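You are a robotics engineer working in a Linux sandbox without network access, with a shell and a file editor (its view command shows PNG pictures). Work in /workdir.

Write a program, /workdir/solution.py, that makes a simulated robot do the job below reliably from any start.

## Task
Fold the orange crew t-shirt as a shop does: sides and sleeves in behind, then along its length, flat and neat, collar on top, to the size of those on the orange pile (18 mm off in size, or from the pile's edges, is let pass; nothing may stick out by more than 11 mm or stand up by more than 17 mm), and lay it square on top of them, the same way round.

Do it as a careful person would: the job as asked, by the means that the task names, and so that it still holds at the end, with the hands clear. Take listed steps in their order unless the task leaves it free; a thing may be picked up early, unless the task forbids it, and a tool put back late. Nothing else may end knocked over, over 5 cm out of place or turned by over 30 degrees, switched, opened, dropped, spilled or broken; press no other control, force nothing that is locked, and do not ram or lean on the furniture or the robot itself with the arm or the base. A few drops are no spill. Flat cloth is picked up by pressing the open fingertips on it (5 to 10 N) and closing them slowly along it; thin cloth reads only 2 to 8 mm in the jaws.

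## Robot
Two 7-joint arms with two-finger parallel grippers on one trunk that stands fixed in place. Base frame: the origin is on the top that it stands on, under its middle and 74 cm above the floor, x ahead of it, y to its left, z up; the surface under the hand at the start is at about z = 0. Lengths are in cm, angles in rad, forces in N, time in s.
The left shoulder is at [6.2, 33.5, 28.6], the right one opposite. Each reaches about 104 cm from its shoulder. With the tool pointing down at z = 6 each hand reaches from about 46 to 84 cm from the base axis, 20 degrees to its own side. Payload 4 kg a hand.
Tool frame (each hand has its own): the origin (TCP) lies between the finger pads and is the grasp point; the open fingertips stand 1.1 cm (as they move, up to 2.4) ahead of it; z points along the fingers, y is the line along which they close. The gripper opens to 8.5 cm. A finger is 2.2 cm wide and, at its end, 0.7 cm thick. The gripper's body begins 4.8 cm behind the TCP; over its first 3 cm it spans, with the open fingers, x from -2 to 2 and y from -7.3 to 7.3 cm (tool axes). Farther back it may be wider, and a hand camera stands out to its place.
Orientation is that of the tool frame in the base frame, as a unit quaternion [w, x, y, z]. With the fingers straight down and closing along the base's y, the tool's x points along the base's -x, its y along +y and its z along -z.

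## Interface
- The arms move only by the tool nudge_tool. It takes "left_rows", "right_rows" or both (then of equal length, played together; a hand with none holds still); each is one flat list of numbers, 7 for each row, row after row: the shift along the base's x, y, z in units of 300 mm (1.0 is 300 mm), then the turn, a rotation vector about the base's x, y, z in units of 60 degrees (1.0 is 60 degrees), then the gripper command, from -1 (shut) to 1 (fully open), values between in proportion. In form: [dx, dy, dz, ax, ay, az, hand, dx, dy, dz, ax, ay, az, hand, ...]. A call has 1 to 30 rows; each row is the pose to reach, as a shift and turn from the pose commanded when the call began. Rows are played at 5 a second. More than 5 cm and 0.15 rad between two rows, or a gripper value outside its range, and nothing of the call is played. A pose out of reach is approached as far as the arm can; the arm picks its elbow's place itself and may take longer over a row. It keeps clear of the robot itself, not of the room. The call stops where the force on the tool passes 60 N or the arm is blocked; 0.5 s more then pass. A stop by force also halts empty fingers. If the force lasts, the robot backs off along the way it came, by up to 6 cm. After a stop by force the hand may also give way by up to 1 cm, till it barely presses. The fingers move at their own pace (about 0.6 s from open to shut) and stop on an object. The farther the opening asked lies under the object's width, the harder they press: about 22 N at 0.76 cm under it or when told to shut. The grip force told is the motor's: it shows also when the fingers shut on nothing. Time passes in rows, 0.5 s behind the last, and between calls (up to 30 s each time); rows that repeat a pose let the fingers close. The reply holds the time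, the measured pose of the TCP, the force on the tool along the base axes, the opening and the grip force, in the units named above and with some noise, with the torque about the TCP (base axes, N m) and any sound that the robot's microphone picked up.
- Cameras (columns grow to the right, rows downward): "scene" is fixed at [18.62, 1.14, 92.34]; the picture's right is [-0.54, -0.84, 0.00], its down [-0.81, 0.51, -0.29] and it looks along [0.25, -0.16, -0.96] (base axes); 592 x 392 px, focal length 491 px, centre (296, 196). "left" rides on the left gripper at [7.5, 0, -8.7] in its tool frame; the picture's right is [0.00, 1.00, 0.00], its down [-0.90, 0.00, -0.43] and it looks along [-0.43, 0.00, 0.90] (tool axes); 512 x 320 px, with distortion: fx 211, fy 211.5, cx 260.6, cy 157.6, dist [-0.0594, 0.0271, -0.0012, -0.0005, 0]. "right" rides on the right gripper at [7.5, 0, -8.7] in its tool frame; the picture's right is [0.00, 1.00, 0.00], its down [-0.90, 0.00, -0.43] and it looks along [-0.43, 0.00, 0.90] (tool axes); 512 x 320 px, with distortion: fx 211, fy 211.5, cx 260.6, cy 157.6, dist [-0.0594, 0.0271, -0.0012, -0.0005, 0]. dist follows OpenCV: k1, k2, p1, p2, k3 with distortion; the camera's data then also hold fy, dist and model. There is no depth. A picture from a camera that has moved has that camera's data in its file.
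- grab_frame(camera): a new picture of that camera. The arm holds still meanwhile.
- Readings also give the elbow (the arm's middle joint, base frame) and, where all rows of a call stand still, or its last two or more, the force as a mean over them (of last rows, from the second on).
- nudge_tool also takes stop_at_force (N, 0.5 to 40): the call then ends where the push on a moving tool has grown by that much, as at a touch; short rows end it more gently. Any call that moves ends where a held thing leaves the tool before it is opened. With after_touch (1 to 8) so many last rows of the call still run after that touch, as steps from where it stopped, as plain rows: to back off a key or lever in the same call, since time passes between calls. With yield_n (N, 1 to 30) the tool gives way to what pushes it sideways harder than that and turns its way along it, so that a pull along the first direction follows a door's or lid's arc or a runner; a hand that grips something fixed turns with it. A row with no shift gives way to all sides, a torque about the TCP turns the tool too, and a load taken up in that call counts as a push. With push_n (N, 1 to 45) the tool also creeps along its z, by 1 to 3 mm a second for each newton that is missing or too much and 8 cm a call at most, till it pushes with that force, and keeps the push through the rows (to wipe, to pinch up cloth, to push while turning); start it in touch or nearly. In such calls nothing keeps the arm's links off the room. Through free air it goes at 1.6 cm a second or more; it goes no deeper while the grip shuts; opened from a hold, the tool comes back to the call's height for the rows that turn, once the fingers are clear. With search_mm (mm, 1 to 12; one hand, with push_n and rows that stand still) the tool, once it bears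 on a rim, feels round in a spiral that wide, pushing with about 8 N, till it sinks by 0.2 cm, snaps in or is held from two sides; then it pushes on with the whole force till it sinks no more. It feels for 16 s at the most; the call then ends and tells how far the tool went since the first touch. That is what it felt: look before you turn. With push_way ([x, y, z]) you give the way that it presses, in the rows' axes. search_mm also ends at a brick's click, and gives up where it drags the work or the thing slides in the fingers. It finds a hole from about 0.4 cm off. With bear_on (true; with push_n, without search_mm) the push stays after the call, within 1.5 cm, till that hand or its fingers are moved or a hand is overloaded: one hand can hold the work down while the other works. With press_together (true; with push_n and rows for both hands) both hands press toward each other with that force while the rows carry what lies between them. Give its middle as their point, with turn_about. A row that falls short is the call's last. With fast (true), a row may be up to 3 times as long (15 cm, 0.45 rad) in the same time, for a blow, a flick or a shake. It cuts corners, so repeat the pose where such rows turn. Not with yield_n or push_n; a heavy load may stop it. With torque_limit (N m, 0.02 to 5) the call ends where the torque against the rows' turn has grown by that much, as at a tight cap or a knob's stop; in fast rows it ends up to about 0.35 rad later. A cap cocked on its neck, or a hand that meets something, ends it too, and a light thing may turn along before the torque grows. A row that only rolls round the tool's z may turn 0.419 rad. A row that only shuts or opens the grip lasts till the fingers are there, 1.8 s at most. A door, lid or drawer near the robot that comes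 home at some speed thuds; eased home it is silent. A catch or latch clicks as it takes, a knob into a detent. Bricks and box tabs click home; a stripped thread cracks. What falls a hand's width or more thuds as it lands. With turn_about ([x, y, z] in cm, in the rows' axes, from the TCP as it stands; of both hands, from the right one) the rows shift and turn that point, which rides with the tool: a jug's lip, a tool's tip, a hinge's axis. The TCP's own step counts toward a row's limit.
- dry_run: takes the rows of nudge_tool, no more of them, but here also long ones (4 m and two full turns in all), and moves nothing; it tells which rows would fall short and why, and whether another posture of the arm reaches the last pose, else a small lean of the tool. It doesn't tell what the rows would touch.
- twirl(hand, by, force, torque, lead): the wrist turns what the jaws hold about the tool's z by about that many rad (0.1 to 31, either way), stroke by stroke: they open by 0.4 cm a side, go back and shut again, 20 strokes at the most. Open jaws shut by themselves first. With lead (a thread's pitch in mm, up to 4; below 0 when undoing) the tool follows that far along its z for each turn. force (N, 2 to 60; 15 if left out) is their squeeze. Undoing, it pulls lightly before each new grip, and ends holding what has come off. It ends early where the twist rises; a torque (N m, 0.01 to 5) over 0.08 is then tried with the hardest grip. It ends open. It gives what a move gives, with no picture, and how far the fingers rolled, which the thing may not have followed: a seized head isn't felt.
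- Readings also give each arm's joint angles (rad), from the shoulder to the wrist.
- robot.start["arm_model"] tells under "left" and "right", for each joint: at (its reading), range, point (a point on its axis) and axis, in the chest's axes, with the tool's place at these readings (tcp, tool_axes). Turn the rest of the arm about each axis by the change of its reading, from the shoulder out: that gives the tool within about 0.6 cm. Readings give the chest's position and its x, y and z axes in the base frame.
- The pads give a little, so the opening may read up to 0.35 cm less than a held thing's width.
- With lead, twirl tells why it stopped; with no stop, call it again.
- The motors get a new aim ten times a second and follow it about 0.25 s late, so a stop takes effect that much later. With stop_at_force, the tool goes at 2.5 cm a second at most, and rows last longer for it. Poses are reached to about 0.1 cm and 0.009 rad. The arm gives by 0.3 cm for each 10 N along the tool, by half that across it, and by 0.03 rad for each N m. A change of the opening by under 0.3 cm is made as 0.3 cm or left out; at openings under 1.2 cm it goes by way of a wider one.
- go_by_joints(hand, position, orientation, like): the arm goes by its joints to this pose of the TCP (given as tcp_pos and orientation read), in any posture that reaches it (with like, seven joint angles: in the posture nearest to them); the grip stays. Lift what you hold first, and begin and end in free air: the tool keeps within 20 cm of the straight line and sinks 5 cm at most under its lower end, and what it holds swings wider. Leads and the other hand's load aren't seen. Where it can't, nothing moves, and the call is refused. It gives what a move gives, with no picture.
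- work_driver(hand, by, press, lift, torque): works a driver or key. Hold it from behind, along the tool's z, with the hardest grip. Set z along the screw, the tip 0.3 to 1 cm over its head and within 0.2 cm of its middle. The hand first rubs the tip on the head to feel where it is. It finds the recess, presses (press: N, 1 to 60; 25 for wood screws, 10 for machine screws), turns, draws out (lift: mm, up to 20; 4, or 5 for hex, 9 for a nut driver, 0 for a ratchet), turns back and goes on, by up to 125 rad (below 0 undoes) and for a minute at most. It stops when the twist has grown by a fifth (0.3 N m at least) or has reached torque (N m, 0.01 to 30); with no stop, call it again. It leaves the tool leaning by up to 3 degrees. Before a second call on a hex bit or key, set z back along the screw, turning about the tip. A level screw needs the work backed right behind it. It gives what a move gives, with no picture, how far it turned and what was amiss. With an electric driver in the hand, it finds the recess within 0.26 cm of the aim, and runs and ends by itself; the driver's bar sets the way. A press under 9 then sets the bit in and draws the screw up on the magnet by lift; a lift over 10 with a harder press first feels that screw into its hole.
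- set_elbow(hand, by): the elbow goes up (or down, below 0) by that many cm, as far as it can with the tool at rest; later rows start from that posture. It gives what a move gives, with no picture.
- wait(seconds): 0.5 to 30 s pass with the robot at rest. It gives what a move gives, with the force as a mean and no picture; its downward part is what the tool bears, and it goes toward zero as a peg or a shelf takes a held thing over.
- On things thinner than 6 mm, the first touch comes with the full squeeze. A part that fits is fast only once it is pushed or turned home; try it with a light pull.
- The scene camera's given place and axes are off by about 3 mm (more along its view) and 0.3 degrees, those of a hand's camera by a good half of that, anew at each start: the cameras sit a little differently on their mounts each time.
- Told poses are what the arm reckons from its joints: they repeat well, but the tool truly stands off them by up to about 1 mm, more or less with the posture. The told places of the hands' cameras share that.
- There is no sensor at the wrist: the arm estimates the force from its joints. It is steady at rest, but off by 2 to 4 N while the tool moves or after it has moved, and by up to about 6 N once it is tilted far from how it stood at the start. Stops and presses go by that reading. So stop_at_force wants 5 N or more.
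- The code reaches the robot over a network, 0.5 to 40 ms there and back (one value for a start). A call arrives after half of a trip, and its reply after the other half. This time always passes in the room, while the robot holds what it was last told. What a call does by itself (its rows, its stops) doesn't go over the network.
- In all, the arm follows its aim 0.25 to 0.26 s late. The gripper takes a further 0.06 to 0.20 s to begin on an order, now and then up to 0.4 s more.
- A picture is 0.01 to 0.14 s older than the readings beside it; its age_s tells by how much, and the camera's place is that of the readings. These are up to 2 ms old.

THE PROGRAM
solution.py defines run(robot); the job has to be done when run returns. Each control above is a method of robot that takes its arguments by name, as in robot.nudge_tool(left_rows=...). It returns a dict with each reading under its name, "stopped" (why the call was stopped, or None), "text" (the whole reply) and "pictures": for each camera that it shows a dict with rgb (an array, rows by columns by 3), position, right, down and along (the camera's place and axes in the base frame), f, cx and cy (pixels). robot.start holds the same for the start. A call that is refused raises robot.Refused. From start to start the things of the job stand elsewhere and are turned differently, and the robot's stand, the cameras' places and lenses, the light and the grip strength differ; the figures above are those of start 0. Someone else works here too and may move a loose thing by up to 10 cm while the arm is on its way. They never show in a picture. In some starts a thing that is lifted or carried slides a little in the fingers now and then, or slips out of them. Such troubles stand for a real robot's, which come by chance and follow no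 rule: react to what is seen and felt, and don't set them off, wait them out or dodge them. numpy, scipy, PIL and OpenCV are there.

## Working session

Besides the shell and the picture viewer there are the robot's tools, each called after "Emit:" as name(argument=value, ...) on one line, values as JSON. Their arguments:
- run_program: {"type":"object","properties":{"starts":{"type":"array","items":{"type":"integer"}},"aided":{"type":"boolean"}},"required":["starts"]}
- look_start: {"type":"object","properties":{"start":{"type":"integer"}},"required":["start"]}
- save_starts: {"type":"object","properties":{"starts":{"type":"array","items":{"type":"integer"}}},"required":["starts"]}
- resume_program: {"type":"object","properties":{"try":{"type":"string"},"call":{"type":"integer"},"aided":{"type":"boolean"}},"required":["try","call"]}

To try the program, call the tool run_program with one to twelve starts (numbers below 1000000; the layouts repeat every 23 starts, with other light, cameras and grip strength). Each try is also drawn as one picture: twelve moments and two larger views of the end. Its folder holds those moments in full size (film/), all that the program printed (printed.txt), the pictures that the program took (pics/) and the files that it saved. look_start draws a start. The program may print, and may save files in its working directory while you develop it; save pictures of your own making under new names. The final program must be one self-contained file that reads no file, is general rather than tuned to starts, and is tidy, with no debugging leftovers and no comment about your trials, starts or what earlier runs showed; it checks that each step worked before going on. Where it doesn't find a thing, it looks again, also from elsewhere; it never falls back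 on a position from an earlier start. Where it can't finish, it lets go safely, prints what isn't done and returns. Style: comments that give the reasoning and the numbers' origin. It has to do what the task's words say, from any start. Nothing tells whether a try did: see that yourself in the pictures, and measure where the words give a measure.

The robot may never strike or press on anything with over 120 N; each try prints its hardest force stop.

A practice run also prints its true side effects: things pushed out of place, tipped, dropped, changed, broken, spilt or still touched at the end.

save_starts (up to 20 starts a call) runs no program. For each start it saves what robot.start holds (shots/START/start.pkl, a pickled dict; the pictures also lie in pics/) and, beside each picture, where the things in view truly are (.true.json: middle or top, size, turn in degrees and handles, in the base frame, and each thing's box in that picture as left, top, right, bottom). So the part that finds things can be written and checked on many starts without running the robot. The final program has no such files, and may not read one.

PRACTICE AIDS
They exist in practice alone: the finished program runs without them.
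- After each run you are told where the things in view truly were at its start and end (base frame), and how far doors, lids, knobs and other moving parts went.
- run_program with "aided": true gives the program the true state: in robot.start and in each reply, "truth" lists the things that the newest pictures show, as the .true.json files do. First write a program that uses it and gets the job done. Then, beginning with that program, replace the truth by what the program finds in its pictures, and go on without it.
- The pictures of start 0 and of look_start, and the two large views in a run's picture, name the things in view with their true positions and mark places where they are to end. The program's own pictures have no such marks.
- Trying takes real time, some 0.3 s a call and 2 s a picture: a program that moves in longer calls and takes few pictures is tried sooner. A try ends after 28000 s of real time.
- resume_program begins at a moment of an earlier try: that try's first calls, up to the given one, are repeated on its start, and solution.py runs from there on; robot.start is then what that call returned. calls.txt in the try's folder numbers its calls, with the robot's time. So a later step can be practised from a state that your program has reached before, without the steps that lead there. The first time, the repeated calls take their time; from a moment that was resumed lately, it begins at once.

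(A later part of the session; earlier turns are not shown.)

```bash
cd /workdir; cat src/c_see.py src/d_bench.py
```

```text
# -------------------------------------------------------------------- seeing

CELL = 0.25                         # cm for each cell of a top view

# The log of red over green does not change with shade. Over the bare top's, the
# cloth's is higher by 0.43 and the floor's by up to 0.18; the print's is lower.
# With that, the log of green over blue rises 0.6 times as much for cloth and floor
# alike; the white print's falls short of this by 0.18, a blurred edge's by 0.07.
CLOTH_RED, YELLOW_FOR_RED, PRINT_PALE = 0.43, 0.6, 0.18

# Where a hand's own open fingers show in its camera (pixels), with a margin.
OWN_FINGERS = np.array([(0, 262), (45, 243), (118, 228), (160, 182), (196, 182), (198, 228),
                        (180, 290), (342, 290), (324, 228), (326, 182), (362, 182), (404, 228),
                        (477, 243), (512, 256), (512, 320), (0, 320)])


class Picture:
    """A camera's picture, with the parts that show the robot masked out."""

    def __init__(self, data, camera, spheres):
        self.data, self.camera, self.rgb = data, camera, data["rgb"]
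        self.eye = np.array(data["position"], float)
        logs = np.log(cv2.GaussianBlur(self.rgb.astype(np.float32), (0, 0), 0.7) + 4)
        self.redness = logs[..., 0] - logs[..., 1]
        self.yellowness = logs[..., 1] - logs[..., 2]
        self.clear = np.ones(self.redness.shape, np.uint8)
        if camera in HANDS:
            cv2.fillPoly(self.clear, [OWN_FINGERS], 0)
        ball = unit([v for v in itertools.product((-1, 0, 1), repeat=3) if any(v)])
        for hand, centres in spheres.items():
            count = len(ARM_RADII) if hand == camera else len(RADII)
            for i in range(count):
                pair = [i, max(i - 1, 0)] if i < len(ARM_RADII) else [i]
                self.clear[self.covered(np.concatenate([centres[k] + ball * (RADII[k] + 1.2) for k in pair]))] = 0

    def covered(self, points):
        """The pixels that the hull of some points covers."""
        u, v = self.project(points)
        pixels, mask = np.c_[u, v][u > -9000], np.zeros(self.clear.shape, np.uint8)
        if len(pixels) > 2:
            cv2.fillConvexPoly(mask, cv2.convexHull(np.round(pixels).astype(np.int32)), 1)
        return mask > 0

    def project(self, points):
        """Pixel columns and rows of points; far outside for those not in front."""
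        c = self.data
        d = np.asarray(points, float) - self.eye
        depth = d @ np.array(c["along"])
        x, y = (d @ np.array(c[axis]) / np.maximum(depth, 1e-3) for axis in ("right", "down"))
        r2 = x * x + y * y
        bad = (depth < 1.0) | (r2 > 4.0)
        k1, k2, p1, p2, k3 = c.get("dist", [0.0] * 5)
        r2 = np.minimum(r2, 4.0)
        k = 1 + r2 * (k1 + r2 * (k2 + r2 * k3))
        u = c["f"] * (x * k + 2 * p1 * x * y + p2 * (r2 + 2 * x * x)) + c["cx"]
        v = c.get("fy", c["f"]) * (y * k + p1 * (r2 + 2 * y * y) + 2 * p2 * x * y) + c["cy"]
        return np.where(bad, -1e4, u).astype(np.float32), np.where(bad, -1e4, v).astype(np.float32)

    def sample(self, points, *layers):
        """Whether a 2-D array of points is seen, and the layers' values there."""
        u, v = self.project(points)
        rows, columns = self.clear.shape
        seen = (u > 1) & (u < columns - 2) & (v > 1) & (v < rows - 2)
        seen &= cv2.remap(self.clear, u, v, cv2.INTER_NEAREST) > 0
        return (seen, *(cv2.remap(layer, u, v, cv2.INTER_LINEAR) for layer in layers))

    def coarseness(self, points):
        """How many cm of a level plane go on one pixel at these points."""
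        d = points - self.eye
        return np.abs(d @ np.array(self.data["along"])) ** 1.5 / np.sqrt(np.abs(d[..., 2])) / self.data["f"]


class Grid:
    """Cells on a level plane: rows go along x, columns along y."""

    def __init__(self, low, high, cell=CELL):
        self.low, self.cell = np.array(low, float), cell
        self.xy = np.stack(np.meshgrid(*(np.arange(a, b, cell) for a, b in zip(low, high)),
                                       indexing="ij"), -1)
        self.shape = self.xy.shape[:2]

    def points(self, z):
        return np.concatenate([self.xy, np.full((*self.shape, 1), z)], -1)

    def read(self, layer, xy, order=1):
        index = (np.asarray(xy) - self.low) / self.cell
        return ndimage.map_coordinates(layer, np.moveaxis(index.reshape(-1, 2), -1, 0), np.float32,
                                       order=order, mode="nearest").reshape(index.shape[:-1])

    def depth(self, mask):
        """Signed distance to a mask's rim in cm, positive inside."""
        inside, outside = (cv2.distanceTransform(m.astype(np.uint8), cv2.DIST_L2, 5) for m in (mask, ~mask))
        return np.clip(np.where(mask, inside - 0.5, 0.5 - outside) * self.cell, -200, 200)

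    def blur(self, layer, cm):
        return cv2.GaussianBlur(layer, (0, 0), cm / self.cell)

    def disc(self, radius):
        n = 2 * int(round(radius / self.cell)) + 1
        return cv2.getStructuringElement(cv2.MORPH_ELLIPSE, (n, n))

    def morph(self, mask, operation, radius):
        return cv2.morphologyEx(mask.astype(np.uint8), operation, self.disc(radius)) > 0

    def piece(self, mask, xy):
        """The connected part of a mask that lies nearest to a point."""
        labels = ndimage.label(mask)[0]
        return labels == labels.flat[np.where(mask, norm(self.xy - xy), np.inf).argmin()]

    def outline(self, mask):
        contours = cv2.findContours(mask.astype(np.uint8), cv2.RETR_EXTERNAL, cv2.CHAIN_APPROX_NONE)[0]
        return max(contours, key=len)[:, 0, ::-1] * self.cell + self.low


class TopView:
    """Pictures laid together on a level plane: which cells are known, which show
    cloth, and how much print. `ignore` gives the corners of a thing to leave out."""

    def __init__(self, pictures, bench, centre, half, z, ignore=None, cell=CELL):
        self.pictures, self.z = pictures, z
        self.grid = grid = Grid(centre - half, centre + half, cell)
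        points = grid.points(z)
        layers = []
        for pic in pictures:
            seen, red, yellow, rgb = pic.sample(points, pic.redness, pic.yellowness, pic.rgb)
            if ignore is not None:
                seen &= pic.sample(points, pic.covered(ignore).astype(np.float32))[1] < 0.5
            red, yellow = (layer - wood for layer, wood in zip((red, yellow), bench.wood_colour(pic)))
            red = np.where(rgb[..., 0] > 240, np.maximum(red, yellow / YELLOW_FOR_RED), red)    # red is overexposed
            pale = (YELLOW_FOR_RED * red - yellow) * (rgb[..., 1] > 0.7 * np.median(pic.rgb[..., 1]))
            # A slanting view is as bad as a coarse one: it shifts whatever stands up.
            slant = norm(points[..., :2] - pic.eye[:2]) / (pic.eye[2] - z)
            unsure = 0.0 if pic.camera in HANDS else 0.15       # the scene camera is the worse mounted
            layers.append((red, pale, np.where(seen, pic.coarseness(points) + 0.25 * slant + unsure, np.inf)))
        reds, pales, coarse = (np.array(layer) for layer in zip(*layers))
        best = coarse.min(0)
        self.known = np.isfinite(best)
        # Cloth is where all good views show it; that drops the sides of raised folds.
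        self.red = np.where(self.known, np.where(coarse <= 1.25 * best, reds, np.inf).min(0), 0.0)
        self.on_top = bench.depth(grid.xy) > 0
        orange = grid.morph(self.red > CLOTH_RED * np.where(self.on_top, 0.5, 0.7), cv2.MORPH_OPEN, 0.5)
        # The print makes pale holes and notches in the orange.
        red, pale = (np.take_along_axis(layer, coarse.argmin(0)[None], 0)[0] for layer in (reds, pales))
        pale = grid.morph(self.known & (pale > 0.65 * PRINT_PALE), cv2.MORPH_OPEN, 0.5) & (grid.depth(orange) > -5)
        printed = ndimage.binary_propagation(pale & grid.morph(orange, cv2.MORPH_CLOSE, 3.0), mask=pale)
        self.cloth = ndimage.binary_fill_holes(grid.morph(orange | printed, cv2.MORPH_CLOSE, 1.0)) & self.known
        inner = grid.morph(self.cloth, cv2.MORPH_ERODE, 1.0) & (grid.depth(printed) > -4)
        self.print = np.clip((0.7 - red / CLOTH_RED) / 0.5, 0, 1) * (inner | printed)


class Relief:
    """A height map of a folded shirt in its slab's frame, from close pictures: for each cell,
    the height at which they agree best on the knit's mottle round it."""

    def __init__(self, pictures, bench, slab):
        self.pictures, self.slab = pictures, slab
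        self.greys = [np.log(pic.rgb.astype(np.float32).sum(-1) + 10) for pic in pictures]
        # The told poses are a millimetre off; the grain of the top round the shirt tells how.
        grid, shifts = Grid((-25, -25), (25, 25), 0.15), np.zeros((len(pictures), 2))
        marks = self.mottle(grid, 0.0, shifts, slab.box(2.5))[0] * (bench.room(slab.world(grid.xy)) > 1)
        for k in range(len(pictures)):
            match = cv2.matchTemplate(marks[k], marks[1][6:-6, 6:-6], cv2.TM_CCORR)
            match = ndimage.zoom(match, 121 / 13)
            shifts[k] = (np.array(np.unravel_index(match.argmax(), match.shape)) / 10 - 6) * grid.cell
        self.grid = grid = Grid(-slab.size / 2 - 3, slab.size / 2 + 3, 0.15)
        heights, scores = np.arange(0.0, slab.top + 4, 0.1), []
        for z in heights:
            marks, count = self.mottle(grid, z, shifts - shifts.mean(0))
            pairs = marks.sum(0) ** 2 - (marks ** 2).sum(0)
            scores.append(grid.blur(pairs, 0.6) / (grid.blur(count * (count - 1), 0.6) + 0.5))
        self.agreement = np.max(scores, 0)
        self.height = ndimage.median_filter(heights[np.argmax(scores, 0)] * (self.agreement > 0.25), 7)

    def mottle(self, grid, z, shifts, ignore=None):
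        """Each picture's fine pattern at a height, of unit strength, and how many show a cell."""
        marks, count = [], np.float32(0)
        for pic, grey, shift in zip(self.pictures, self.greys, shifts):
            points = np.concatenate([self.slab.world(grid.xy + shift), np.full((*grid.shape, 1), z)], -1)
            seen, grey = pic.sample(points, grey)
            if ignore is not None:
                seen &= pic.sample(points, pic.covered(ignore).astype(np.float32))[1] < 0.5
            seen = grid.morph(seen, cv2.MORPH_ERODE, 0.6)
            fine = grid.blur(grey, 0.1) - grid.blur(grey, 0.4)
            marks.append(seen * fine / np.sqrt(grid.blur(fine ** 2, 0.4) + 1e-6))
            count = count + seen
        return np.array(marks), count

    def humps(self, over):
        """The places and heights of what stands up over a height, the highest first."""
        uv, found = self.grid.xy.reshape(-1, 2), []
        height = self.height.ravel() * (np.abs(uv) < self.slab.size / 2).all(1)
        while height.max() > over:
            found.append((uv[height.argmax()], height.max()))
            height = height * (norm(uv - found[-1][0]) > 4)
        return found

    def edges(self, over):
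        """How far what is higher than `over` reaches toward the fold and toward either side."""
        grid = self.grid
        body = grid.morph(grid.morph(self.height > over, cv2.MORPH_CLOSE, 0.6), cv2.MORPH_OPEN, 1.5)
        u, v = np.moveaxis(grid.xy * grid.piece(body, (0, 0))[..., None], -1, 0)
        middle = np.abs(grid.xy) < 8
        return np.array([np.percentile(reach, 80) for reach in (
            u.max(0)[middle[0, :, 1]], v.max(1)[middle[:, 0, 0]], (-v).max(1)[middle[:, 0, 0]])])


def view_ways(arm, target, height, long_way=None):
    """Ways (as in Rig.trial) for the hand's camera to have the target in the middle
    of the picture's clear upper part (15 degrees over its axis), from as nearly
    straight above as may be and with `long_way` across the picture."""
    out = arm.outward(target)
    ups = heading(bearing(out) + np.array([0, 30, -30, 60, -60]))
    if long_way is not None:
        ups = heading(bearing(long_way) + np.array([90, -90, 70, -70, 110, -110]))
    ways = []
    for up, back, aside in itertools.product(ups, (0, 8, -8, 16, -16, 26, 38), (0, 10, -10, 20, -20)):
        eye = at(target - out * back + left_of(out) * aside, height)
        sight = unit(at(target) - eye)
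        right = unit(np.cross(sight, at(up)))
        z = spin(right, CAMERA_PITCH - 15) @ sight
        r = np.column_stack([np.cross(right, z), right, z])
        skew = 0 if long_way is None else abs(up @ long_way)
        ways.append(((back ** 2 + aside ** 2) / 800 + 0.5 * skew, [(eye - r @ CAMERA_PLACE, r)], None))
    return ways


# ----------------------------------------------------------------- the bench

class Slab(Frame):
    """A folded shirt: its middle, the direction from its collar to its fold, its
    length and width, and the height of its top."""

    def __init__(self, centre, along, size, top):
        super().__init__(centre, along, left_of(along))
        self.centre, self.along, self.size, self.top = self.origin, self.first, np.array(size), top

    def distance(self, xy):
        """How far points lie outside the rectangle; negative inside."""
        d = np.abs(self.local(xy)) - self.size / 2
        return norm(np.maximum(d, 0)) + np.minimum(d.max(-1), 0)

    def corners(self, margin=0.0):
        return self.world(np.array([(1, 1), (1, -1), (-1, -1), (-1, 1)]) * (self.size / 2 + margin))

    def box(self, margin):
        return np.array([at(xy, z) for xy in self.corners(margin) for z in (0.0, self.top)])


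class Bench:
    """What is known of the top that the robot stands on: its front edge, the walls
    round it, what stands on it, and the pile."""

    def __init__(self, rig):
        self.rig, self.pile = rig, None
        self.grid = Grid((-50, -100), (120, 130), 1.0)
        self.bare = np.zeros(self.grid.shape, bool)
        self.seen = np.zeros(self.grid.shape, bool)
        self.steps = []
        self.columns = np.array([arm.shoulder[:2] for arm in rig.arms.values()])
        self.start_spheres = np.concatenate([rig.spheres(h)[0] for h in HANDS])
        self.colours = {}

    def depth(self, xy):
        """Distance in from the front edge."""
        return self.offset - xy @ self.normal

    def wood_colour(self, pic):
        """The bare top's redness and yellowness in a picture; where too little of it
        shows, those last seen by that camera."""
        seen, red, yellow = pic.sample(self.grid.points(0), pic.redness, pic.yellowness)
        seen &= (self.depth(self.grid.xy) > 2) & (self.depth(self.grid.xy) < 65)
        if pic.camera in self.colours:
            known = self.colours[pic.camera]
            seen &= (np.abs(red - known[0]) < 0.15) & (yellow > known[1] - 0.15)
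        else:       # only before the robot is it sure to be the top, not a wall
            seen &= np.abs(self.grid.xy @ self.along) < np.abs(self.columns @ self.along).max() + 13
        if seen.sum() > 150:
            self.colours[pic.camera] = np.median(red[seen]), np.median(yellow[seen])
        return self.colours.get(pic.camera, (0.22, 0.34))      # the usual figures for this wood

    def find_edge(self, pictures):
        """The front edge is the longest straight line with the redder floor beyond it."""
        grid = Grid((-20, -90), (110, 110), 0.5)
        for pic in pictures:
            seen, red = pic.sample(grid.points(0), pic.redness)
            plain = ndimage.binary_erosion(seen & (np.abs(red - np.median(red[seen])) < 0.3), iterations=4)
            slope = np.stack([ndimage.gaussian_filter(red, 1.5, order=o) for o in ((1, 0), (0, 1))], -1) / grid.cell
            steep = plain & (norm(slope) > 0.02)
            self.steps.append(np.c_[grid.xy[steep], slope[steep]])
        steps = np.concatenate(self.steps)
        xy, slope, lines = steps[:, :2], steps[:, 2:], []
        for normal in heading(np.arange(-85, 85, 0.5)):
            votes = np.clip(slope @ normal, -0.08, 0.08) * (np.abs(unit(slope) @ normal) > 0.9)
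            bins = np.arange(0, 90, 0.25) + (self.columns @ normal).max()
            tally = ndimage.gaussian_filter1d(np.histogram(xy @ normal, bins, weights=votes)[0], 2)
            lines.append((tally.max(), bins[tally.argmax()] + 0.125, normal))
        _, self.offset, self.normal = max(lines, key=lambda line: line[0])
        self.along = left_of(self.normal)

    def learn(self, pictures):
        """Add pictures to the map of the top."""
        grid = self.grid
        on_top = self.depth(grid.xy) > 0
        for pic in pictures:
            seen, red, yellow = pic.sample(grid.points(0), pic.redness, pic.yellowness)
            red, yellow = (layer - wood for layer, wood in zip((red, yellow), self.wood_colour(pic)))
            # Walls and things are greyer or bluer than wood; cloth lies on wood.
            cloth = ndimage.binary_fill_holes(grid.morph(seen & (red > 0.1), cv2.MORPH_CLOSE, 2))
            bare = seen & on_top & (((np.abs(red) < 0.1) & (yellow > -0.09)) | cloth)
            self.bare |= grid.morph(bare, cv2.MORPH_OPEN, 2)
            self.seen |= seen & on_top
        # A wall is taken to stand just behind the farthest bare top seen that way, or
        # behind the arms as they stood at first, and 13 cm or more from a shoulder.
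        self.rig.walls = []
        labels = ndimage.label(self.bare)[0]        # a patch apart is something on a wall
        top = grid.xy[labels == np.bincount(labels[self.bare]).argmax()]
        taken = grid.morph(self.seen & ~grid.morph(self.bare, cv2.MORPH_CLOSE, 2), cv2.MORPH_OPEN, 2)
        for normal in (-self.normal, self.along, -self.along):
            offset = max(np.sort(top @ normal)[-40] - 1, (self.columns @ normal).max() + 13,
                         (self.start_spheres[:, :2] @ normal + np.tile(RADII, 2)).max() + 2)
            self.rig.walls.append((normal, offset))
            taken |= grid.xy @ normal > offset
        for foot in (*self.columns, (0.0, 0.0)):
            taken |= norm(grid.xy - foot) < 6.0
        self.clearance = grid.depth(~taken)

    def clear(self, xy):
        """Distance from whatever stands on the top, the pile apart."""
        return self.grid.read(self.clearance, xy)

    def room(self, xy):
        """Distance from anything that is not bare top."""
        room = np.minimum(self.depth(xy), self.clear(xy))
        return room if self.pile is None else np.minimum(room, self.pile.distance(xy))

    def fence(self, xy):
        """Distance from the line of the columns and the mast. Cloth that is taken across
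        that line catches on them."""
        column, half = self.columns.max(0), np.abs(xy)[..., 1:] * [0, 1] + xy[..., :1] * [1, 0]
        return norm(half - column * np.clip(half @ column / (column @ column), 0, 1)[..., None]) - 6.0

    def cramp(self, xy):
        """A price for cloth that lies on points (the last axis but one). Lying partly
        on the pile or hanging over the edge is less bad than meeting a column; with
        a quarter over the edge it may slide to the floor."""
        over, clear = np.clip(-self.depth(xy) / 3, 0, 1).mean(-1), np.minimum(self.clear(xy), self.fence(xy))
        return (short(clear, 1.0).max(-1) / 5 + 3 * (clear < 0).mean(-1)
                + 2 * over + (over / 0.15) ** 4 + 6 * np.clip(1 - self.pile.distance(xy) / 2, 0, 1).mean(-1))


# A shirt of the pile as it shows from above, in its own axes: its size, and the
# print's bar and emblem as (from, to, half width).
SLAB_SIZE = np.array([23.6, 21.0])
SLAB_PRINT = ((7.0, 9.3, 6.0, 1.0), (-1.2, 6.1, 3.7, 0.45))


def print_pattern(uv):
    """How much print a folded shirt shows at points of its own."""
    return sum(share * np.clip(np.minimum(np.minimum(uv[..., 0] - a, b - uv[..., 0]),
                                          half - np.abs(uv[..., 1])) + 0.5, 0, 1)
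               for a, b, half, share in SLAB_PRINT)


def find_print(view, where):
    """The frame (as a Slab's) in which the print's pattern best matches the print that
    shows within a mask, and their correlation."""
    grid, uv = view.grid, Grid((-4, -9), (12, 9), 0.5).xy.reshape(-1, 2)
    shown, pattern = ndimage.gaussian_filter(view.print * where, 0.5 / grid.cell), print_pattern(uv)
    middle = np.average(grid.xy.reshape(-1, 2), 0, shown.ravel() + 1e-9)
    weight = np.average(uv, 0, pattern)

    def frame(pose):
        return facing(middle + pose[:2] - turned(weight, pose[2]), pose[2])

    def mismatch(pose):
        values = grid.read(shown, frame(pose).world(uv))
        return -unit(values - values.mean()) @ unit(pattern - pattern.mean())

    first = min((np.array([0.0, 0.0, turn]) for turn in range(0, 360, 10)), key=mismatch)
    best = optimize.minimize(mismatch, first, method="Nelder-Mead", options={
        "initial_simplex": first + np.diag([1, 1, 5, 0])[:, :3], "xatol": 0.02})
    return frame(best.x), -best.fun


def find_slab(view, near=None, within=np.inf):
    """The place in a view that looks most like a folded shirt, and how much so
    (1 at best): cloth within the rectangle, none round it, the print in its place."""
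    grid, step = view.grid, int(round(1.0 / view.grid.cell))
    cloth, printed = (cv2.blur(layer.astype(np.float32), (step, step))[::step, ::step]
                      for layer in (view.known * (2.0 * view.cloth - 1), view.print))
    xy = grid.xy[::step, ::step]
    kernel = Grid((-20, -20), (21, 21), 1.0).xy
    allowed = np.ones(cloth.shape, bool) if near is None else norm(xy - near) < within
    best = (-np.inf, None)
    for along in heading(np.arange(0, 360, 6)):
        slab = Slab((0, 0), along, SLAB_SIZE, view.z)
        d, pattern = slab.distance(kernel), print_pattern(slab.local(kernel))
        inside, ring = d < -0.5, (d > 0.5) & (d < 3)
        shape = 0.3 * inside / inside.sum() - 0.2 * ring / ring.sum()
        pattern = (pattern - pattern[inside].mean()) * inside
        score = sum(cv2.filter2D(layer, -1, weights.astype(np.float32), borderType=cv2.BORDER_CONSTANT)
                    for layer, weights in ((cloth, shape), (printed, 0.5 * pattern / (pattern ** 2).sum())))
        k = np.unravel_index(np.where(allowed, score, -np.inf).argmax(), score.shape)
        if score[k] > best[0]:
            best = (score[k], Slab(xy[k], along, SLAB_SIZE, view.z))
    return best[1], best[0]


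def fit_slab(view, slab):
    """Fit the rectangle to the cloth's outline: its sides give the direction, and
    the outer tenth of the outline on each side gives that side's place."""
    body = view.grid.morph(view.cloth | (slab.distance(view.grid.xy) < -2.5), cv2.MORPH_OPEN, 0.5)
    rim = view.grid.outline(view.grid.piece(body, slab.centre))
    rim = rim[(np.abs(slab.distance(rim)) < 3.5) & (view.grid.read(view.grid.depth(view.known), rim) > 1)]
    for _ in range(3):
        uv = slab.local(rim)
        slopes, bounds = [], np.zeros((2, 2))
        for axis, sign in itertools.product((0, 1), (-1, 1)):
            side = uv[(sign * uv[:, axis] > slab.size[axis] / 2 - 3.5)
                      & (np.abs(uv[:, 1 - axis]) < slab.size[1 - axis] / 2 - 3)]
            if len(side) < 6 / view.grid.cell:
                bounds[axis, (sign + 1) // 2] = np.nan
                continue
            bounds[axis, (sign + 1) // 2] = sign * (np.percentile(sign * side[:, axis], 90) + view.grid.cell / 2)
            if (axis, sign) != (0, -1):             # the collar's end is not straight
                slopes.append(np.polyfit(side[:, 1 - axis], side[:, axis], 1)[0] * (1 if axis else -1))
        for axis in (0, 1):                         # a hidden side is taken from its opposite
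            low, high = bounds[axis]
            if np.isnan(low) or np.isnan(high):
                middle = np.nan_to_num(np.fmax(low + slab.size[axis] / 2, high - slab.size[axis] / 2))
                bounds[axis] = middle + slab.size[axis] * np.array([-0.5, 0.5])
        along = turned(slab.along, np.degrees(np.mean(slopes)) if slopes else 0.0)
        slab = Slab(slab.world(bounds.mean(1)), along, bounds[:, 1] - bounds[:, 0], slab.top)
    return slab


def print_height(pictures, slab):
    """The height at which two pictures from different places agree on the print."""
    uv = Grid((-3, -8), (11, 8)).xy
    heights, agreement = np.arange(1.0, 12.0, 0.2), []
    for z in heights:
        points = np.concatenate([slab.world(uv), np.full((*uv.shape[:2], 1), z)], -1)
        (seen_a, a), (seen_b, b) = (pic.sample(points, pic.redness) for pic in pictures)
        both = seen_a & seen_b
        agreement.append(np.corrcoef(a[both], b[both])[0, 1] if both.mean() > 0.5 else -1)
    return heights[np.argmax(agreement)], max(agreement)
```

```bash
cd /workdir; cat src/e_shirt.py; sed -n 1,200p src/f_hands.py
```

```text
# ----------------------------------------------------------------- the shirt

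# The shirt as measured lying flat: u runs from the hem to the collar, v across.
HEM, ARMPIT, TIP, SEAM, NECK = np.array([(0, 17.7), (31, 17.25), (38.4, 26.5), (43.3, 14.5), (47.7, 5.6)])
HALF_OUTLINE = np.array([HEM, ARMPIT, (30.8, 21.1), TIP, SEAM, NECK, (46.8, 2.5)])
OUTLINE = np.concatenate([HALF_OUTLINE, HALF_OUTLINE[::-1] * [1, -1]])
MIRROR = np.array([1.0, -1.0])
SLEEVE_TOP = np.array([42.0, 17.7])         # on its upper edge, in line with the shirt's side
DIAGONAL = norm(TIP - HEM * MIRROR)
LENGTH = NECK[0]
SLAB_MIDDLE = 36.4              # where the pile's shirts have their middle, going by the print
HALF_WIDTH = 9.8                # with both sides folded in; the last fold spreads it to the pile's
STRIP = np.array([(0, 1), (LENGTH, 1), (LENGTH, -1), (0, -1)]) * [1, HALF_WIDTH]


def along_rim(polygon, step=1.0):
    """Points at even steps round a polygon."""
    closed = np.concatenate([polygon, polygon[:1]])
    way = np.r_[0, np.cumsum(norm(np.diff(closed, axis=0)))]
    return np.column_stack([np.interp(np.arange(0, way[-1], step), way, c) for c in closed.T])


def inside(polygon, points):
    """Signed distance of points to a polygon's rim, positive inside."""
    contour = polygon.astype(np.float32)
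    return np.array([cv2.pointPolygonTest(contour, (float(x), float(y)), True)
                     for x, y in points.reshape(-1, 2)]).reshape(points.shape[:-1])


def spread_over(polygon, step=6.0):
    """Points evenly over a polygon, with its corners."""
    points = Grid(polygon.min(0) + 1, polygon.max(0), step).xy.reshape(-1, 2)
    return np.concatenate([points[inside(polygon, points) > 0], polygon])


def shirt_in(frames, first, second):
    """The shirt's own frame, where it trails behind two held points of its +v side."""
    t = unit(first - second)
    own = Frame((first + second) / 2, t, -left_of(t))
    return Frame(frames.world(own.local(np.zeros(2))), *(frames.way(np.array([own.first[k], own.second[k]])) for k in (0, 1)))


class Cloth:
    """The shirt in a view: its cells and its rim. For each point of the rim: whether it
    is a true edge on the bare top, and the way that points out of the cloth."""
    STEP = 0.5                  # between the rim's points

    def __init__(self, view, bench):
        self.view, grid = view, view.grid
        cloth = view.cloth & (bench.depth(grid.xy) > -4)
        by_pile = bench.pile.distance(grid.xy)
        # Cloth on both sides of the pile may be one piece that lies across it.
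        labels, count = ndimage.label(cloth | (~view.known & (by_pile < 5)))
        areas = np.bincount(labels[cloth], minlength=count + 1) * grid.cell ** 2
        self.area = areas.max()
        if self.area < 100:             # even a tight heap covers twice that
            raise Trouble("the shirt is not in sight")
        self.mask = cloth & (labels == areas.argmax())
        self.mask &= grid.morph(grid.morph(self.mask, cv2.MORPH_OPEN, 1.0), cv2.MORPH_DILATE, 4.0)
        self.cells = grid.xy[self.mask]
        self.centre = self.cells.mean(0)
        self.depth = grid.depth(self.mask)
        self.sure = view.known & (bench.depth(grid.xy) > 0.5)
        self.sure[[0, -1]] = self.sure[:, [0, -1]] = False
        self.rim = rim = along_rim(ndimage.gaussian_filter1d(grid.outline(self.mask), 1.5, 0, mode="wrap"), self.STEP)
        self.true_edge = grid.read(grid.depth(self.sure), rim) > 0.7
        self.unseen = (~self.true_edge & (bench.depth(rim) > 2) & (bench.pile.distance(rim) > 5)).sum() * self.STEP
        # Within 4 cm of an edge point: where the cloth's weight lies, and its share,
        # which is a half on a straight edge and a quarter at a square corner.
        disc = grid.disc(4.0).astype(np.float32)
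        self.share, *middle = (grid.read(cv2.filter2D((self.mask * layer).astype(np.float32), -1, disc / disc.sum()), rim)
                               for layer in (1.0, grid.xy[..., 0], grid.xy[..., 1]))
        self.out = unit(rim - np.column_stack(middle) / self.share[:, None])
        self.corners = np.flatnonzero((self.share == ndimage.minimum_filter1d(self.share, 11, mode="wrap"))
                                      & (self.share < 0.44))
        self.print_area = (view.print * self.mask).sum() * grid.cell ** 2
        # A whole print lying flat covers 60 cm2 and correlates with its pattern by 0.9.
        self.print_frame, match = find_print(view, self.mask)
        for picture in view.pictures if self.print_area > 42 and match < 0.88 else ():
            # Where it lies high, it shows double at the seam of two pictures.
            alone = TopView([picture], bench, self.print_frame.origin, 20, 1.5, bench.pile.box(1.5))
            found = find_print(alone, grid.read(self.depth, alone.grid.xy) > 0)
            self.print_frame, match = max((self.print_frame, match), found, key=lambda pair: pair[1])
        self.shirt = None
        if self.print_area > 42 and match > 0.85:
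            self.shirt = facing(self.print_frame.world((SLAB_MIDDLE, 0)), bearing(-self.print_frame.first))

    def nearest(self, xy):
        """The rim's point that lies nearest to a place, corners preferred."""
        return (norm(self.rim - xy) + 15 * self.share).argmin()

    def gap(self, xy, hidden=1.5):
        """How far points (the last axis but one) lie off the cloth's edge, on average;
        those that do not show count as `hidden`."""
        grid = self.view.grid
        return np.where(grid.read(self.sure.astype(np.float32), xy) > 0.5, np.abs(grid.read(self.depth, xy)), hidden).mean(-1)

    def flanks(self):
        """Stretches of the rim that look like the shirt's side: from the hem's corner by the
        armpit's notch to the sleeve's tip, and on along the shoulder. They come as their
        unlikeness and the two points of the rim by which to lift them. Held by the sleeve's
        very tip the chest may pleat, so a point 9.5 cm beyond it is better; but only where
        the shoulder lies open, or that edge is a fold of several layers."""
        rim, share, count, found = self.rim, self.share, len(self.rim), []
        hollow = dot(np.roll(rim, 6, 0) + np.roll(rim, -6, 0) - 2 * rim, self.out)
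        notches = np.flatnonzero((hollow == ndimage.maximum_filter1d(hollow, 15, mode="wrap")) & (hollow > 1.2))
        for armpit, way in itertools.product(notches, (1, -1)):
            options = []
            for hem, tip in itertools.permutations(self.corners, 2):
                side, sleeve = (way * steps % count * self.STEP for steps in (armpit - hem, tip - armpit))
                if not (18 < side < 38 and 7 < sleeve < 20):
                    continue
                first = unit(rim[armpit] - rim[hem])
                frame = Frame((0, 0), first, left_of(first) * np.sign(left_of(first) @ self.out[armpit]))
                frame.origin = rim[armpit] - frame.way(ARMPIT)
                beyond, neck = ((tip + way * int(far / self.STEP)) % count for far in (9.5, 22))
                shorter = frame.local(rim[hem])[0]      # pleats shorten the side; nothing lengthens it
                off = [shorter / (5 if shorter > 0 else 2), (side - ARMPIT[0] + shorter) / 2,
                       norm(frame.local(rim[tip]) - TIP) / 4, norm(frame.local(rim[beyond]) - SLEEVE_TOP) / 4,
                       *short(0.27, share[[hem, tip]]) / 0.08]
                options.append((norm(np.array(off)), tip, beyond, neck, hem))
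            for unlike, tip, beyond, neck, hem in sorted(options)[:1]:
                shoulder_open = norm(rim[neck] - rim[armpit]) > 18
                found += [(unlike, (beyond, hem)), (unlike + 0.6, (tip, hem))] if shoulder_open else [(unlike, (tip, hem))]
        return found

    def corner_pairs(self):
        """The like for any two corners that are about as far apart as a side's ends."""
        pairs = [(norm(self.rim[a] - self.rim[b]), [a, b]) for a, b in itertools.combinations(self.corners, 2)]
        return [(abs(apart - norm(TIP - HEM)) / 8 + 6 * short(0.2, self.share[ends]).sum(), tuple(ends))
                for apart, ends in pairs if 30 < apart < 43]

    def fit_corner(self, shirt):
        """Fit the flat shirt's hem and side to the cloth round their corner, from a frame
        on. Returns the new frame and the gap that is left within 10 cm of the corner."""
        grid, rim = self.view.grid, along_rim(OUTLINE)
        away = norm(rim - HEM)
        weights, sure = np.exp(-(away / 14) ** 2), self.sure.astype(np.float32)

        def misfit(change):
            xy = shirt.moved(HEM, change[:2], change[2]).world(rim)
            return weights * grid.read(self.depth, xy) * grid.read(sure, xy)

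        def slopes(change):     # over steps that are longer than a cell's grain
            return np.column_stack([(misfit(change + step) - misfit(change - step)) / 0.4 for step in 0.2 * np.eye(3)])

        first = np.r_[self.rim[self.nearest(shirt.world(HEM))] - shirt.world(HEM), 0.0]
        change = optimize.least_squares(misfit, first, slopes, loss="cauchy", f_scale=0.6, x_scale=[1, 1, 2]).x
        fitted = shirt.moved(HEM, change[:2], change[2])
        return fitted, self.gap(fitted.world(rim[away < 11])) + short(6.0, norm(change[:2])) + short(20.0, abs(change[2]))

    def fit_shoulder(self, shirt):
        """The like for the shoulder and the collar, which lie within 3 cm of where the print says."""
        rim = along_rim(OUTLINE, 0.5)
        rim = rim[(rim[:, 0] > 40) & (rim[:, 1] > -NECK[1]) & (rim[:, 1] < SEAM[1])]
        u, v, turn = (a.ravel() for a in np.meshgrid(np.arange(-3, 1.7, 0.2), np.arange(-3, 3.1, 0.25), np.arange(-12, 13, 4)))
        frames = shirt.moved((LENGTH, 0), shirt.way(np.c_[u, v]), turn)
        gaps = self.gap(frames.world(rim), 0.4)
        best = (gaps + 0.08 * ((v / 3) ** 2 + (turn / 12) ** 2)).argmin()
        return frames[best], 1.5 * gaps[best]       # a small gap here already puts the collar off the middle

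    def sides(self, frame, places):
        """Where the cloth begins and ends along the frame's second axis, at places on its first."""
        u, v = frame.local(self.cells).T
        rows = [v[np.abs(u - place) < 0.5] for place in places]
        return np.array([(row.min(), row.max()) if len(row) else (0.0, 0.0) for row in rows])

    def strip(self):
        """The frame of a shirt with its sides folded in, its length and its sides."""
        _, size, degrees = cv2.minAreaRect(self.rim.astype(np.float32))
        first = heading(degrees + 90 * (size[1] > size[0]))
        first *= np.sign((self.print_frame.origin - self.centre) @ first) or 1
        frame = Frame(self.centre, first, left_of(first))
        for _ in range(2):
            hem, neck = np.percentile(frame.local(self.cells)[:, 0], [0.3, 99.9])
            places = hem + np.arange(2.0, 39.0)
            slope, offset = np.polyfit(places - hem, self.sides(frame, places).mean(1), 1)
            first = unit(frame.way((1, slope)))
            frame = Frame(frame.world((hem, offset)), first, left_of(first))
        return frame, neck - hem, self.sides(frame, np.arange(2.0, 43.0))


# ------------------------------------------------------------ handling cloth

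HOVER = 9.0                     # fingertips over the cloth before a pinch


class Hold:
    """A pinch at a point of the cloth's edge, `out` pointing off the cloth.

    Without `across`, one fingertip is set down `bite` inside the edge and stays
    there, while the other sweeps the edge up against it. With it, both are set
    down `bite` inside and close along that direction, raising a small ridge.
    `swings` are turns of the closing line that do as well, `splays` leans that keep
    two hands apart, `support` the height of what the cloth lies on."""

    def __init__(self, point, out, bite=3.0, opening=5.0, across=None, swings=(0,), splays=((0, 0),), support=0.0):
        self.point, self.out, self.across = np.array(point), unit(out), across
        self.bite, self.opening, self.swings, self.splays, self.support = bite, opening, swings, np.array(splays, float), support

    def closing(self, swing):
        return turned(self.out if self.across is None else self.across, swing)

    def spots(self, swing):
        """The middle between the fingertips when they touch down, and when shut."""
        if self.across is not None:
            return (self.point - self.out * self.bite,) * 2
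        shut = self.point - self.closing(swing) * (self.bite - 0.2)
        return shut + self.closing(swing) * (self.opening / 2 - 0.2), shut

    def fingers(self, swing):
        """Where the two fingertips touch down."""
        return self.spots(swing)[0] + np.outer((1, -1), self.closing(swing)) * (self.opening / 2 + 0.4)

    def placed(self, frame):
        """This hold, given in a frame, as it is on the top."""
        return Hold(frame.world(self.point), frame.way(self.out), self.bite, self.opening,
                    None if self.across is None else frame.way(self.across),
                    [swing * frame.handedness() for swing in self.swings], frame.way(self.splays), self.support)


def turn_price(degrees):
    """For turning the line between two hands that hold the shirt."""
    return (degrees / 100) ** 4


def drawn_out(hang, draw):
    """The stops (as in Lay) that draw out a shirt which hangs down by `hang`. Its far end is
    set down early and dragged, which uncurls it. The hands sink no faster than they go on;
    what a short draw leaves is let down in a fold at the end."""
    begin, top = draw - 3, 0.83 * hang
    low = max(top - begin, 4.5)
    return [(draw, hang + 4, 0), *((begin * (1 - f), top + (low - top) * f, 24 * f) for f in (0.0, 0.5, 1.0)), (0.0, 3.3, 30)]


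def doubled_under(hang, draw):
    """The stops that lay only the nearest `draw` cm flat; the rest goes under it."""
    return [(draw - 15, hang + 4, 0), (draw, draw, 0), (draw - 4, draw - 2, 0), (0.4 * draw, 0.5 * draw, 14), (0.0, 3.3, 28)]


class Lay:
    """A kind of lay, and its price at every place on the bench.

    In a lay the shirt is lifted by one hold, or two that are `span` apart when taut,
    until it hangs free; then it is drawn down onto the top so that it trails out flat
    behind the hands. It ends in a frame: the origin between the hands, the first axis
    toward the first hold, the second along the cloth.

    `paths` are (stops, price), the stops being (place on the second axis, height,
    degrees by which the fingers trail). judge(frames, stops) prices how the shirt would
    lie. `slant` is the share of their height by which the first hand goes higher, the
    second lower."""
    TURNS = np.arange(0, 360, 10)

    def __init__(self, rig, bench, span, paths, judge, slant=0.0):
        self.span, self.slant, self.paths = span, slant, [stops for stops, _ in paths]
        self.offsets = np.array([span / 2, -span / 2] if span else [0.0])
        xy = bench.grid.xy[::2, ::2].reshape(-1, 2)
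        reach = np.sort([rig.reach(h, xy) for h in HANDS], 0)[len(self.offsets) - 1]
        xy = xy[(xy[:, 0] > 0) & (reach < 2) & (bench.room(xy) > 1)]
        place, turn, side = (v.ravel() for v in np.meshgrid(range(len(xy)), self.TURNS, (1, -1) if span else (1,)))
        frames = Frame(xy[place], heading(turn), left_of(heading(turn)) * side[:, None])
        frames = frames[(bench.room(self.hands_at(frames, 0.0)) > 1).all(1)]
        parts = []
        for k, (stops, extra) in enumerate(paths):
            price = extra + self.hazard(bench, frames, stops)
            some = np.argsort(price)[:12000]
            parts.append((some, np.full(len(some), k), price[some] + judge(frames[some], stops)))
        some, self.path, self.own = (np.concatenate(v) for v in zip(*parts))
        self.frames = frames[some]
        self.prices = {hands: self.own + np.concatenate([self.effort(rig, frames[part[0]], hands, stops)
                                                         for part, stops in zip(parts, self.paths)])
                       for hands in itertools.permutations(HANDS, len(self.offsets))}
        least = np.full((2, len(self.TURNS)), 9.0)
        np.minimum.at(least, self.index(self.frames), np.min(list(self.prices.values()), 0))
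        self.least = (least[:, None] + turn_price(wrap(self.TURNS[:, None] - self.TURNS))).min(2) - least.min()

    def index(self, frames):
        return (frames.handedness() < 0).astype(int), np.round(bearing(frames.first) / 10).astype(int) % len(self.TURNS)

    def onward(self, frames):
        """What this kind of lay costs more than at best, for holds that lie along the
        first axis of the frames and are to end in a frame of the same handedness."""
        return self.least[self.index(frames)]

    def blame(self, frame, by=1.0):
        """Raise the price round a frame in which the lay has failed."""
        near = (norm(self.frames.origin - frame.origin) < 10) & (dot(self.frames.second, frame.second) > 0.9)
        self.prices = {hands: price + by * near for hands, price in self.prices.items()}

    def hands_at(self, frames, place):
        return frames.world(np.c_[self.offsets, place + 0 * self.offsets])

    def hazard(self, bench, frames, stops):
        """A price for what the hanging cloth would brush, and for holding it out over the
        floor, where it would be lost if it slipped; a single hand must not do that."""
        places = [place for place, _, _ in stops]
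        swept = frames.world(list(itertools.product(np.linspace(-0.5, 0.5, 5 if self.span else 2) * max(self.span, 10),
                                                    np.linspace(min(places), max(places), 6))))
        depth = bench.depth(self.hands_at(frames, places[0])).mean(1)
        return ((short(np.minimum(bench.fence(swept), bench.clear(swept)).min(1), 6.0) / 5) ** 2
                + 2 * (bench.pile.distance(swept) < 0).mean(1)
                + (short(bench.pile.distance(self.hands_at(frames, 0.0)).min(1), 7.0) / 5) ** 2
                + (short(depth, 0.0) / 20 if self.span else short(depth, 12.0) / 8) ** 2)

    def effort(self, rig, frames, hands, stops):
        """A rough price for the arms."""
        price = 0.0
        for (place, z, trail), weight in ((stops[0], 0.5), (stops[2], 0.5), (stops[-1], 1.0)):
            xy = self.hands_at(frames, place)
            for k, h in enumerate(hands):
                if z < 5 and self.span:
                    price = price + rig.reach(h, xy[:, k], -frames.second, 3.0, -trail)
                else:
                    price = price + weight * rig.reach(h, xy[:, k], None, z - 3, limit=min(36 + z, 72))
            if self.span:
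                price = price + weight * rig.tangle({h: xy[:, k] for k, h in enumerate(hands)})
        return price


class Hands:
    """Looking at cloth, pinching it, and laying it down."""

    def __init__(self, robot):
        self.rig = Rig(robot)
        self.bench = Bench(self.rig)

    # Looking

    def pictures_of(self, centre, long_way, height=58.0, apart=12.0):
        """Pictures of a place from both hands, side by side over it; from one, where
        there is no room for both."""
        rig = self.rig
        left = long_way * np.sign(long_way[1] + 1e-6) * apart
        plan = rig.rehearse({h: view_ways(rig.arms[h], centre + side * left, height, long_way)
                             for h, side in zip(HANDS, (1, -1))}, breadth=90)
        if plan is None:
            return [self.picture_of(centre, height, long_way)]
        rig.begin(plan)
        pictures = [rig.picture(h) for h in HANDS]
        self.bench.learn(pictures)
        return pictures

    def picture_of(self, centre, height, long_way=None, offset=None):
        """One hand's picture of a place, from straight above it or `offset` aside."""
        rig = self.rig

        def ways(i):
            found = view_ways(rig.arms[HANDS[i]], centre, height, long_way)
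            if offset is not None:
                found = [(norm((p + r @ CAMERA_PLACE)[:2] - centre - offset) / 15, [(p, r)], None)
                         for _, [(p, r)], _ in found]
            return {HANDS[i]: found}

        i, plan = rig.choose([0.2 * rig.reach(h, centre) for h in HANDS], ways)
        rig.begin(plan)
        picture = rig.picture(HANDS[i])
        self.bench.learn([picture])
        return picture

    # Pinching

    def pinch_ways(self, hand, hold):
        """The ways (as in Rig.trial) in which a hand can take a hold. The tool leans
        only about its closing line, so that both fingertips touch."""
        arm, ways = self.rig.arms[hand], []
        for swing, splay, flip in itertools.product(hold.swings, hold.splays, (1, -1)):
            closing, (spot, _) = hold.closing(swing), hold.spots(swing)
            if hold.support == 0 and self.bench.room(hold.fingers(swing)).min() < 0.7:
                continue
            side = left_of(closing)
            lean = arm.easy_lean(at(spot, hold.support + 2), side * (splay @ side), side, 36 - norm(splay) / 2)
            r = tool_down(closing * flip, lean)
            p = tips_at(at(spot, hold.support), r, hold.opening)
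            ways.append(((abs(swing) + norm(lean)) / 150, [(p + UP * HOVER, r), (p, r)], (swing, flip, tuple(splay))))
        return ways

    def carry_pose(self, hand, p, closing, wish=(0.0, 0.0), way=None, limit=60):
        """The tool at p, leaning as little off `wish` as the arm's reach allows, and high
        enough for the fingers to open without meeting the top."""
```

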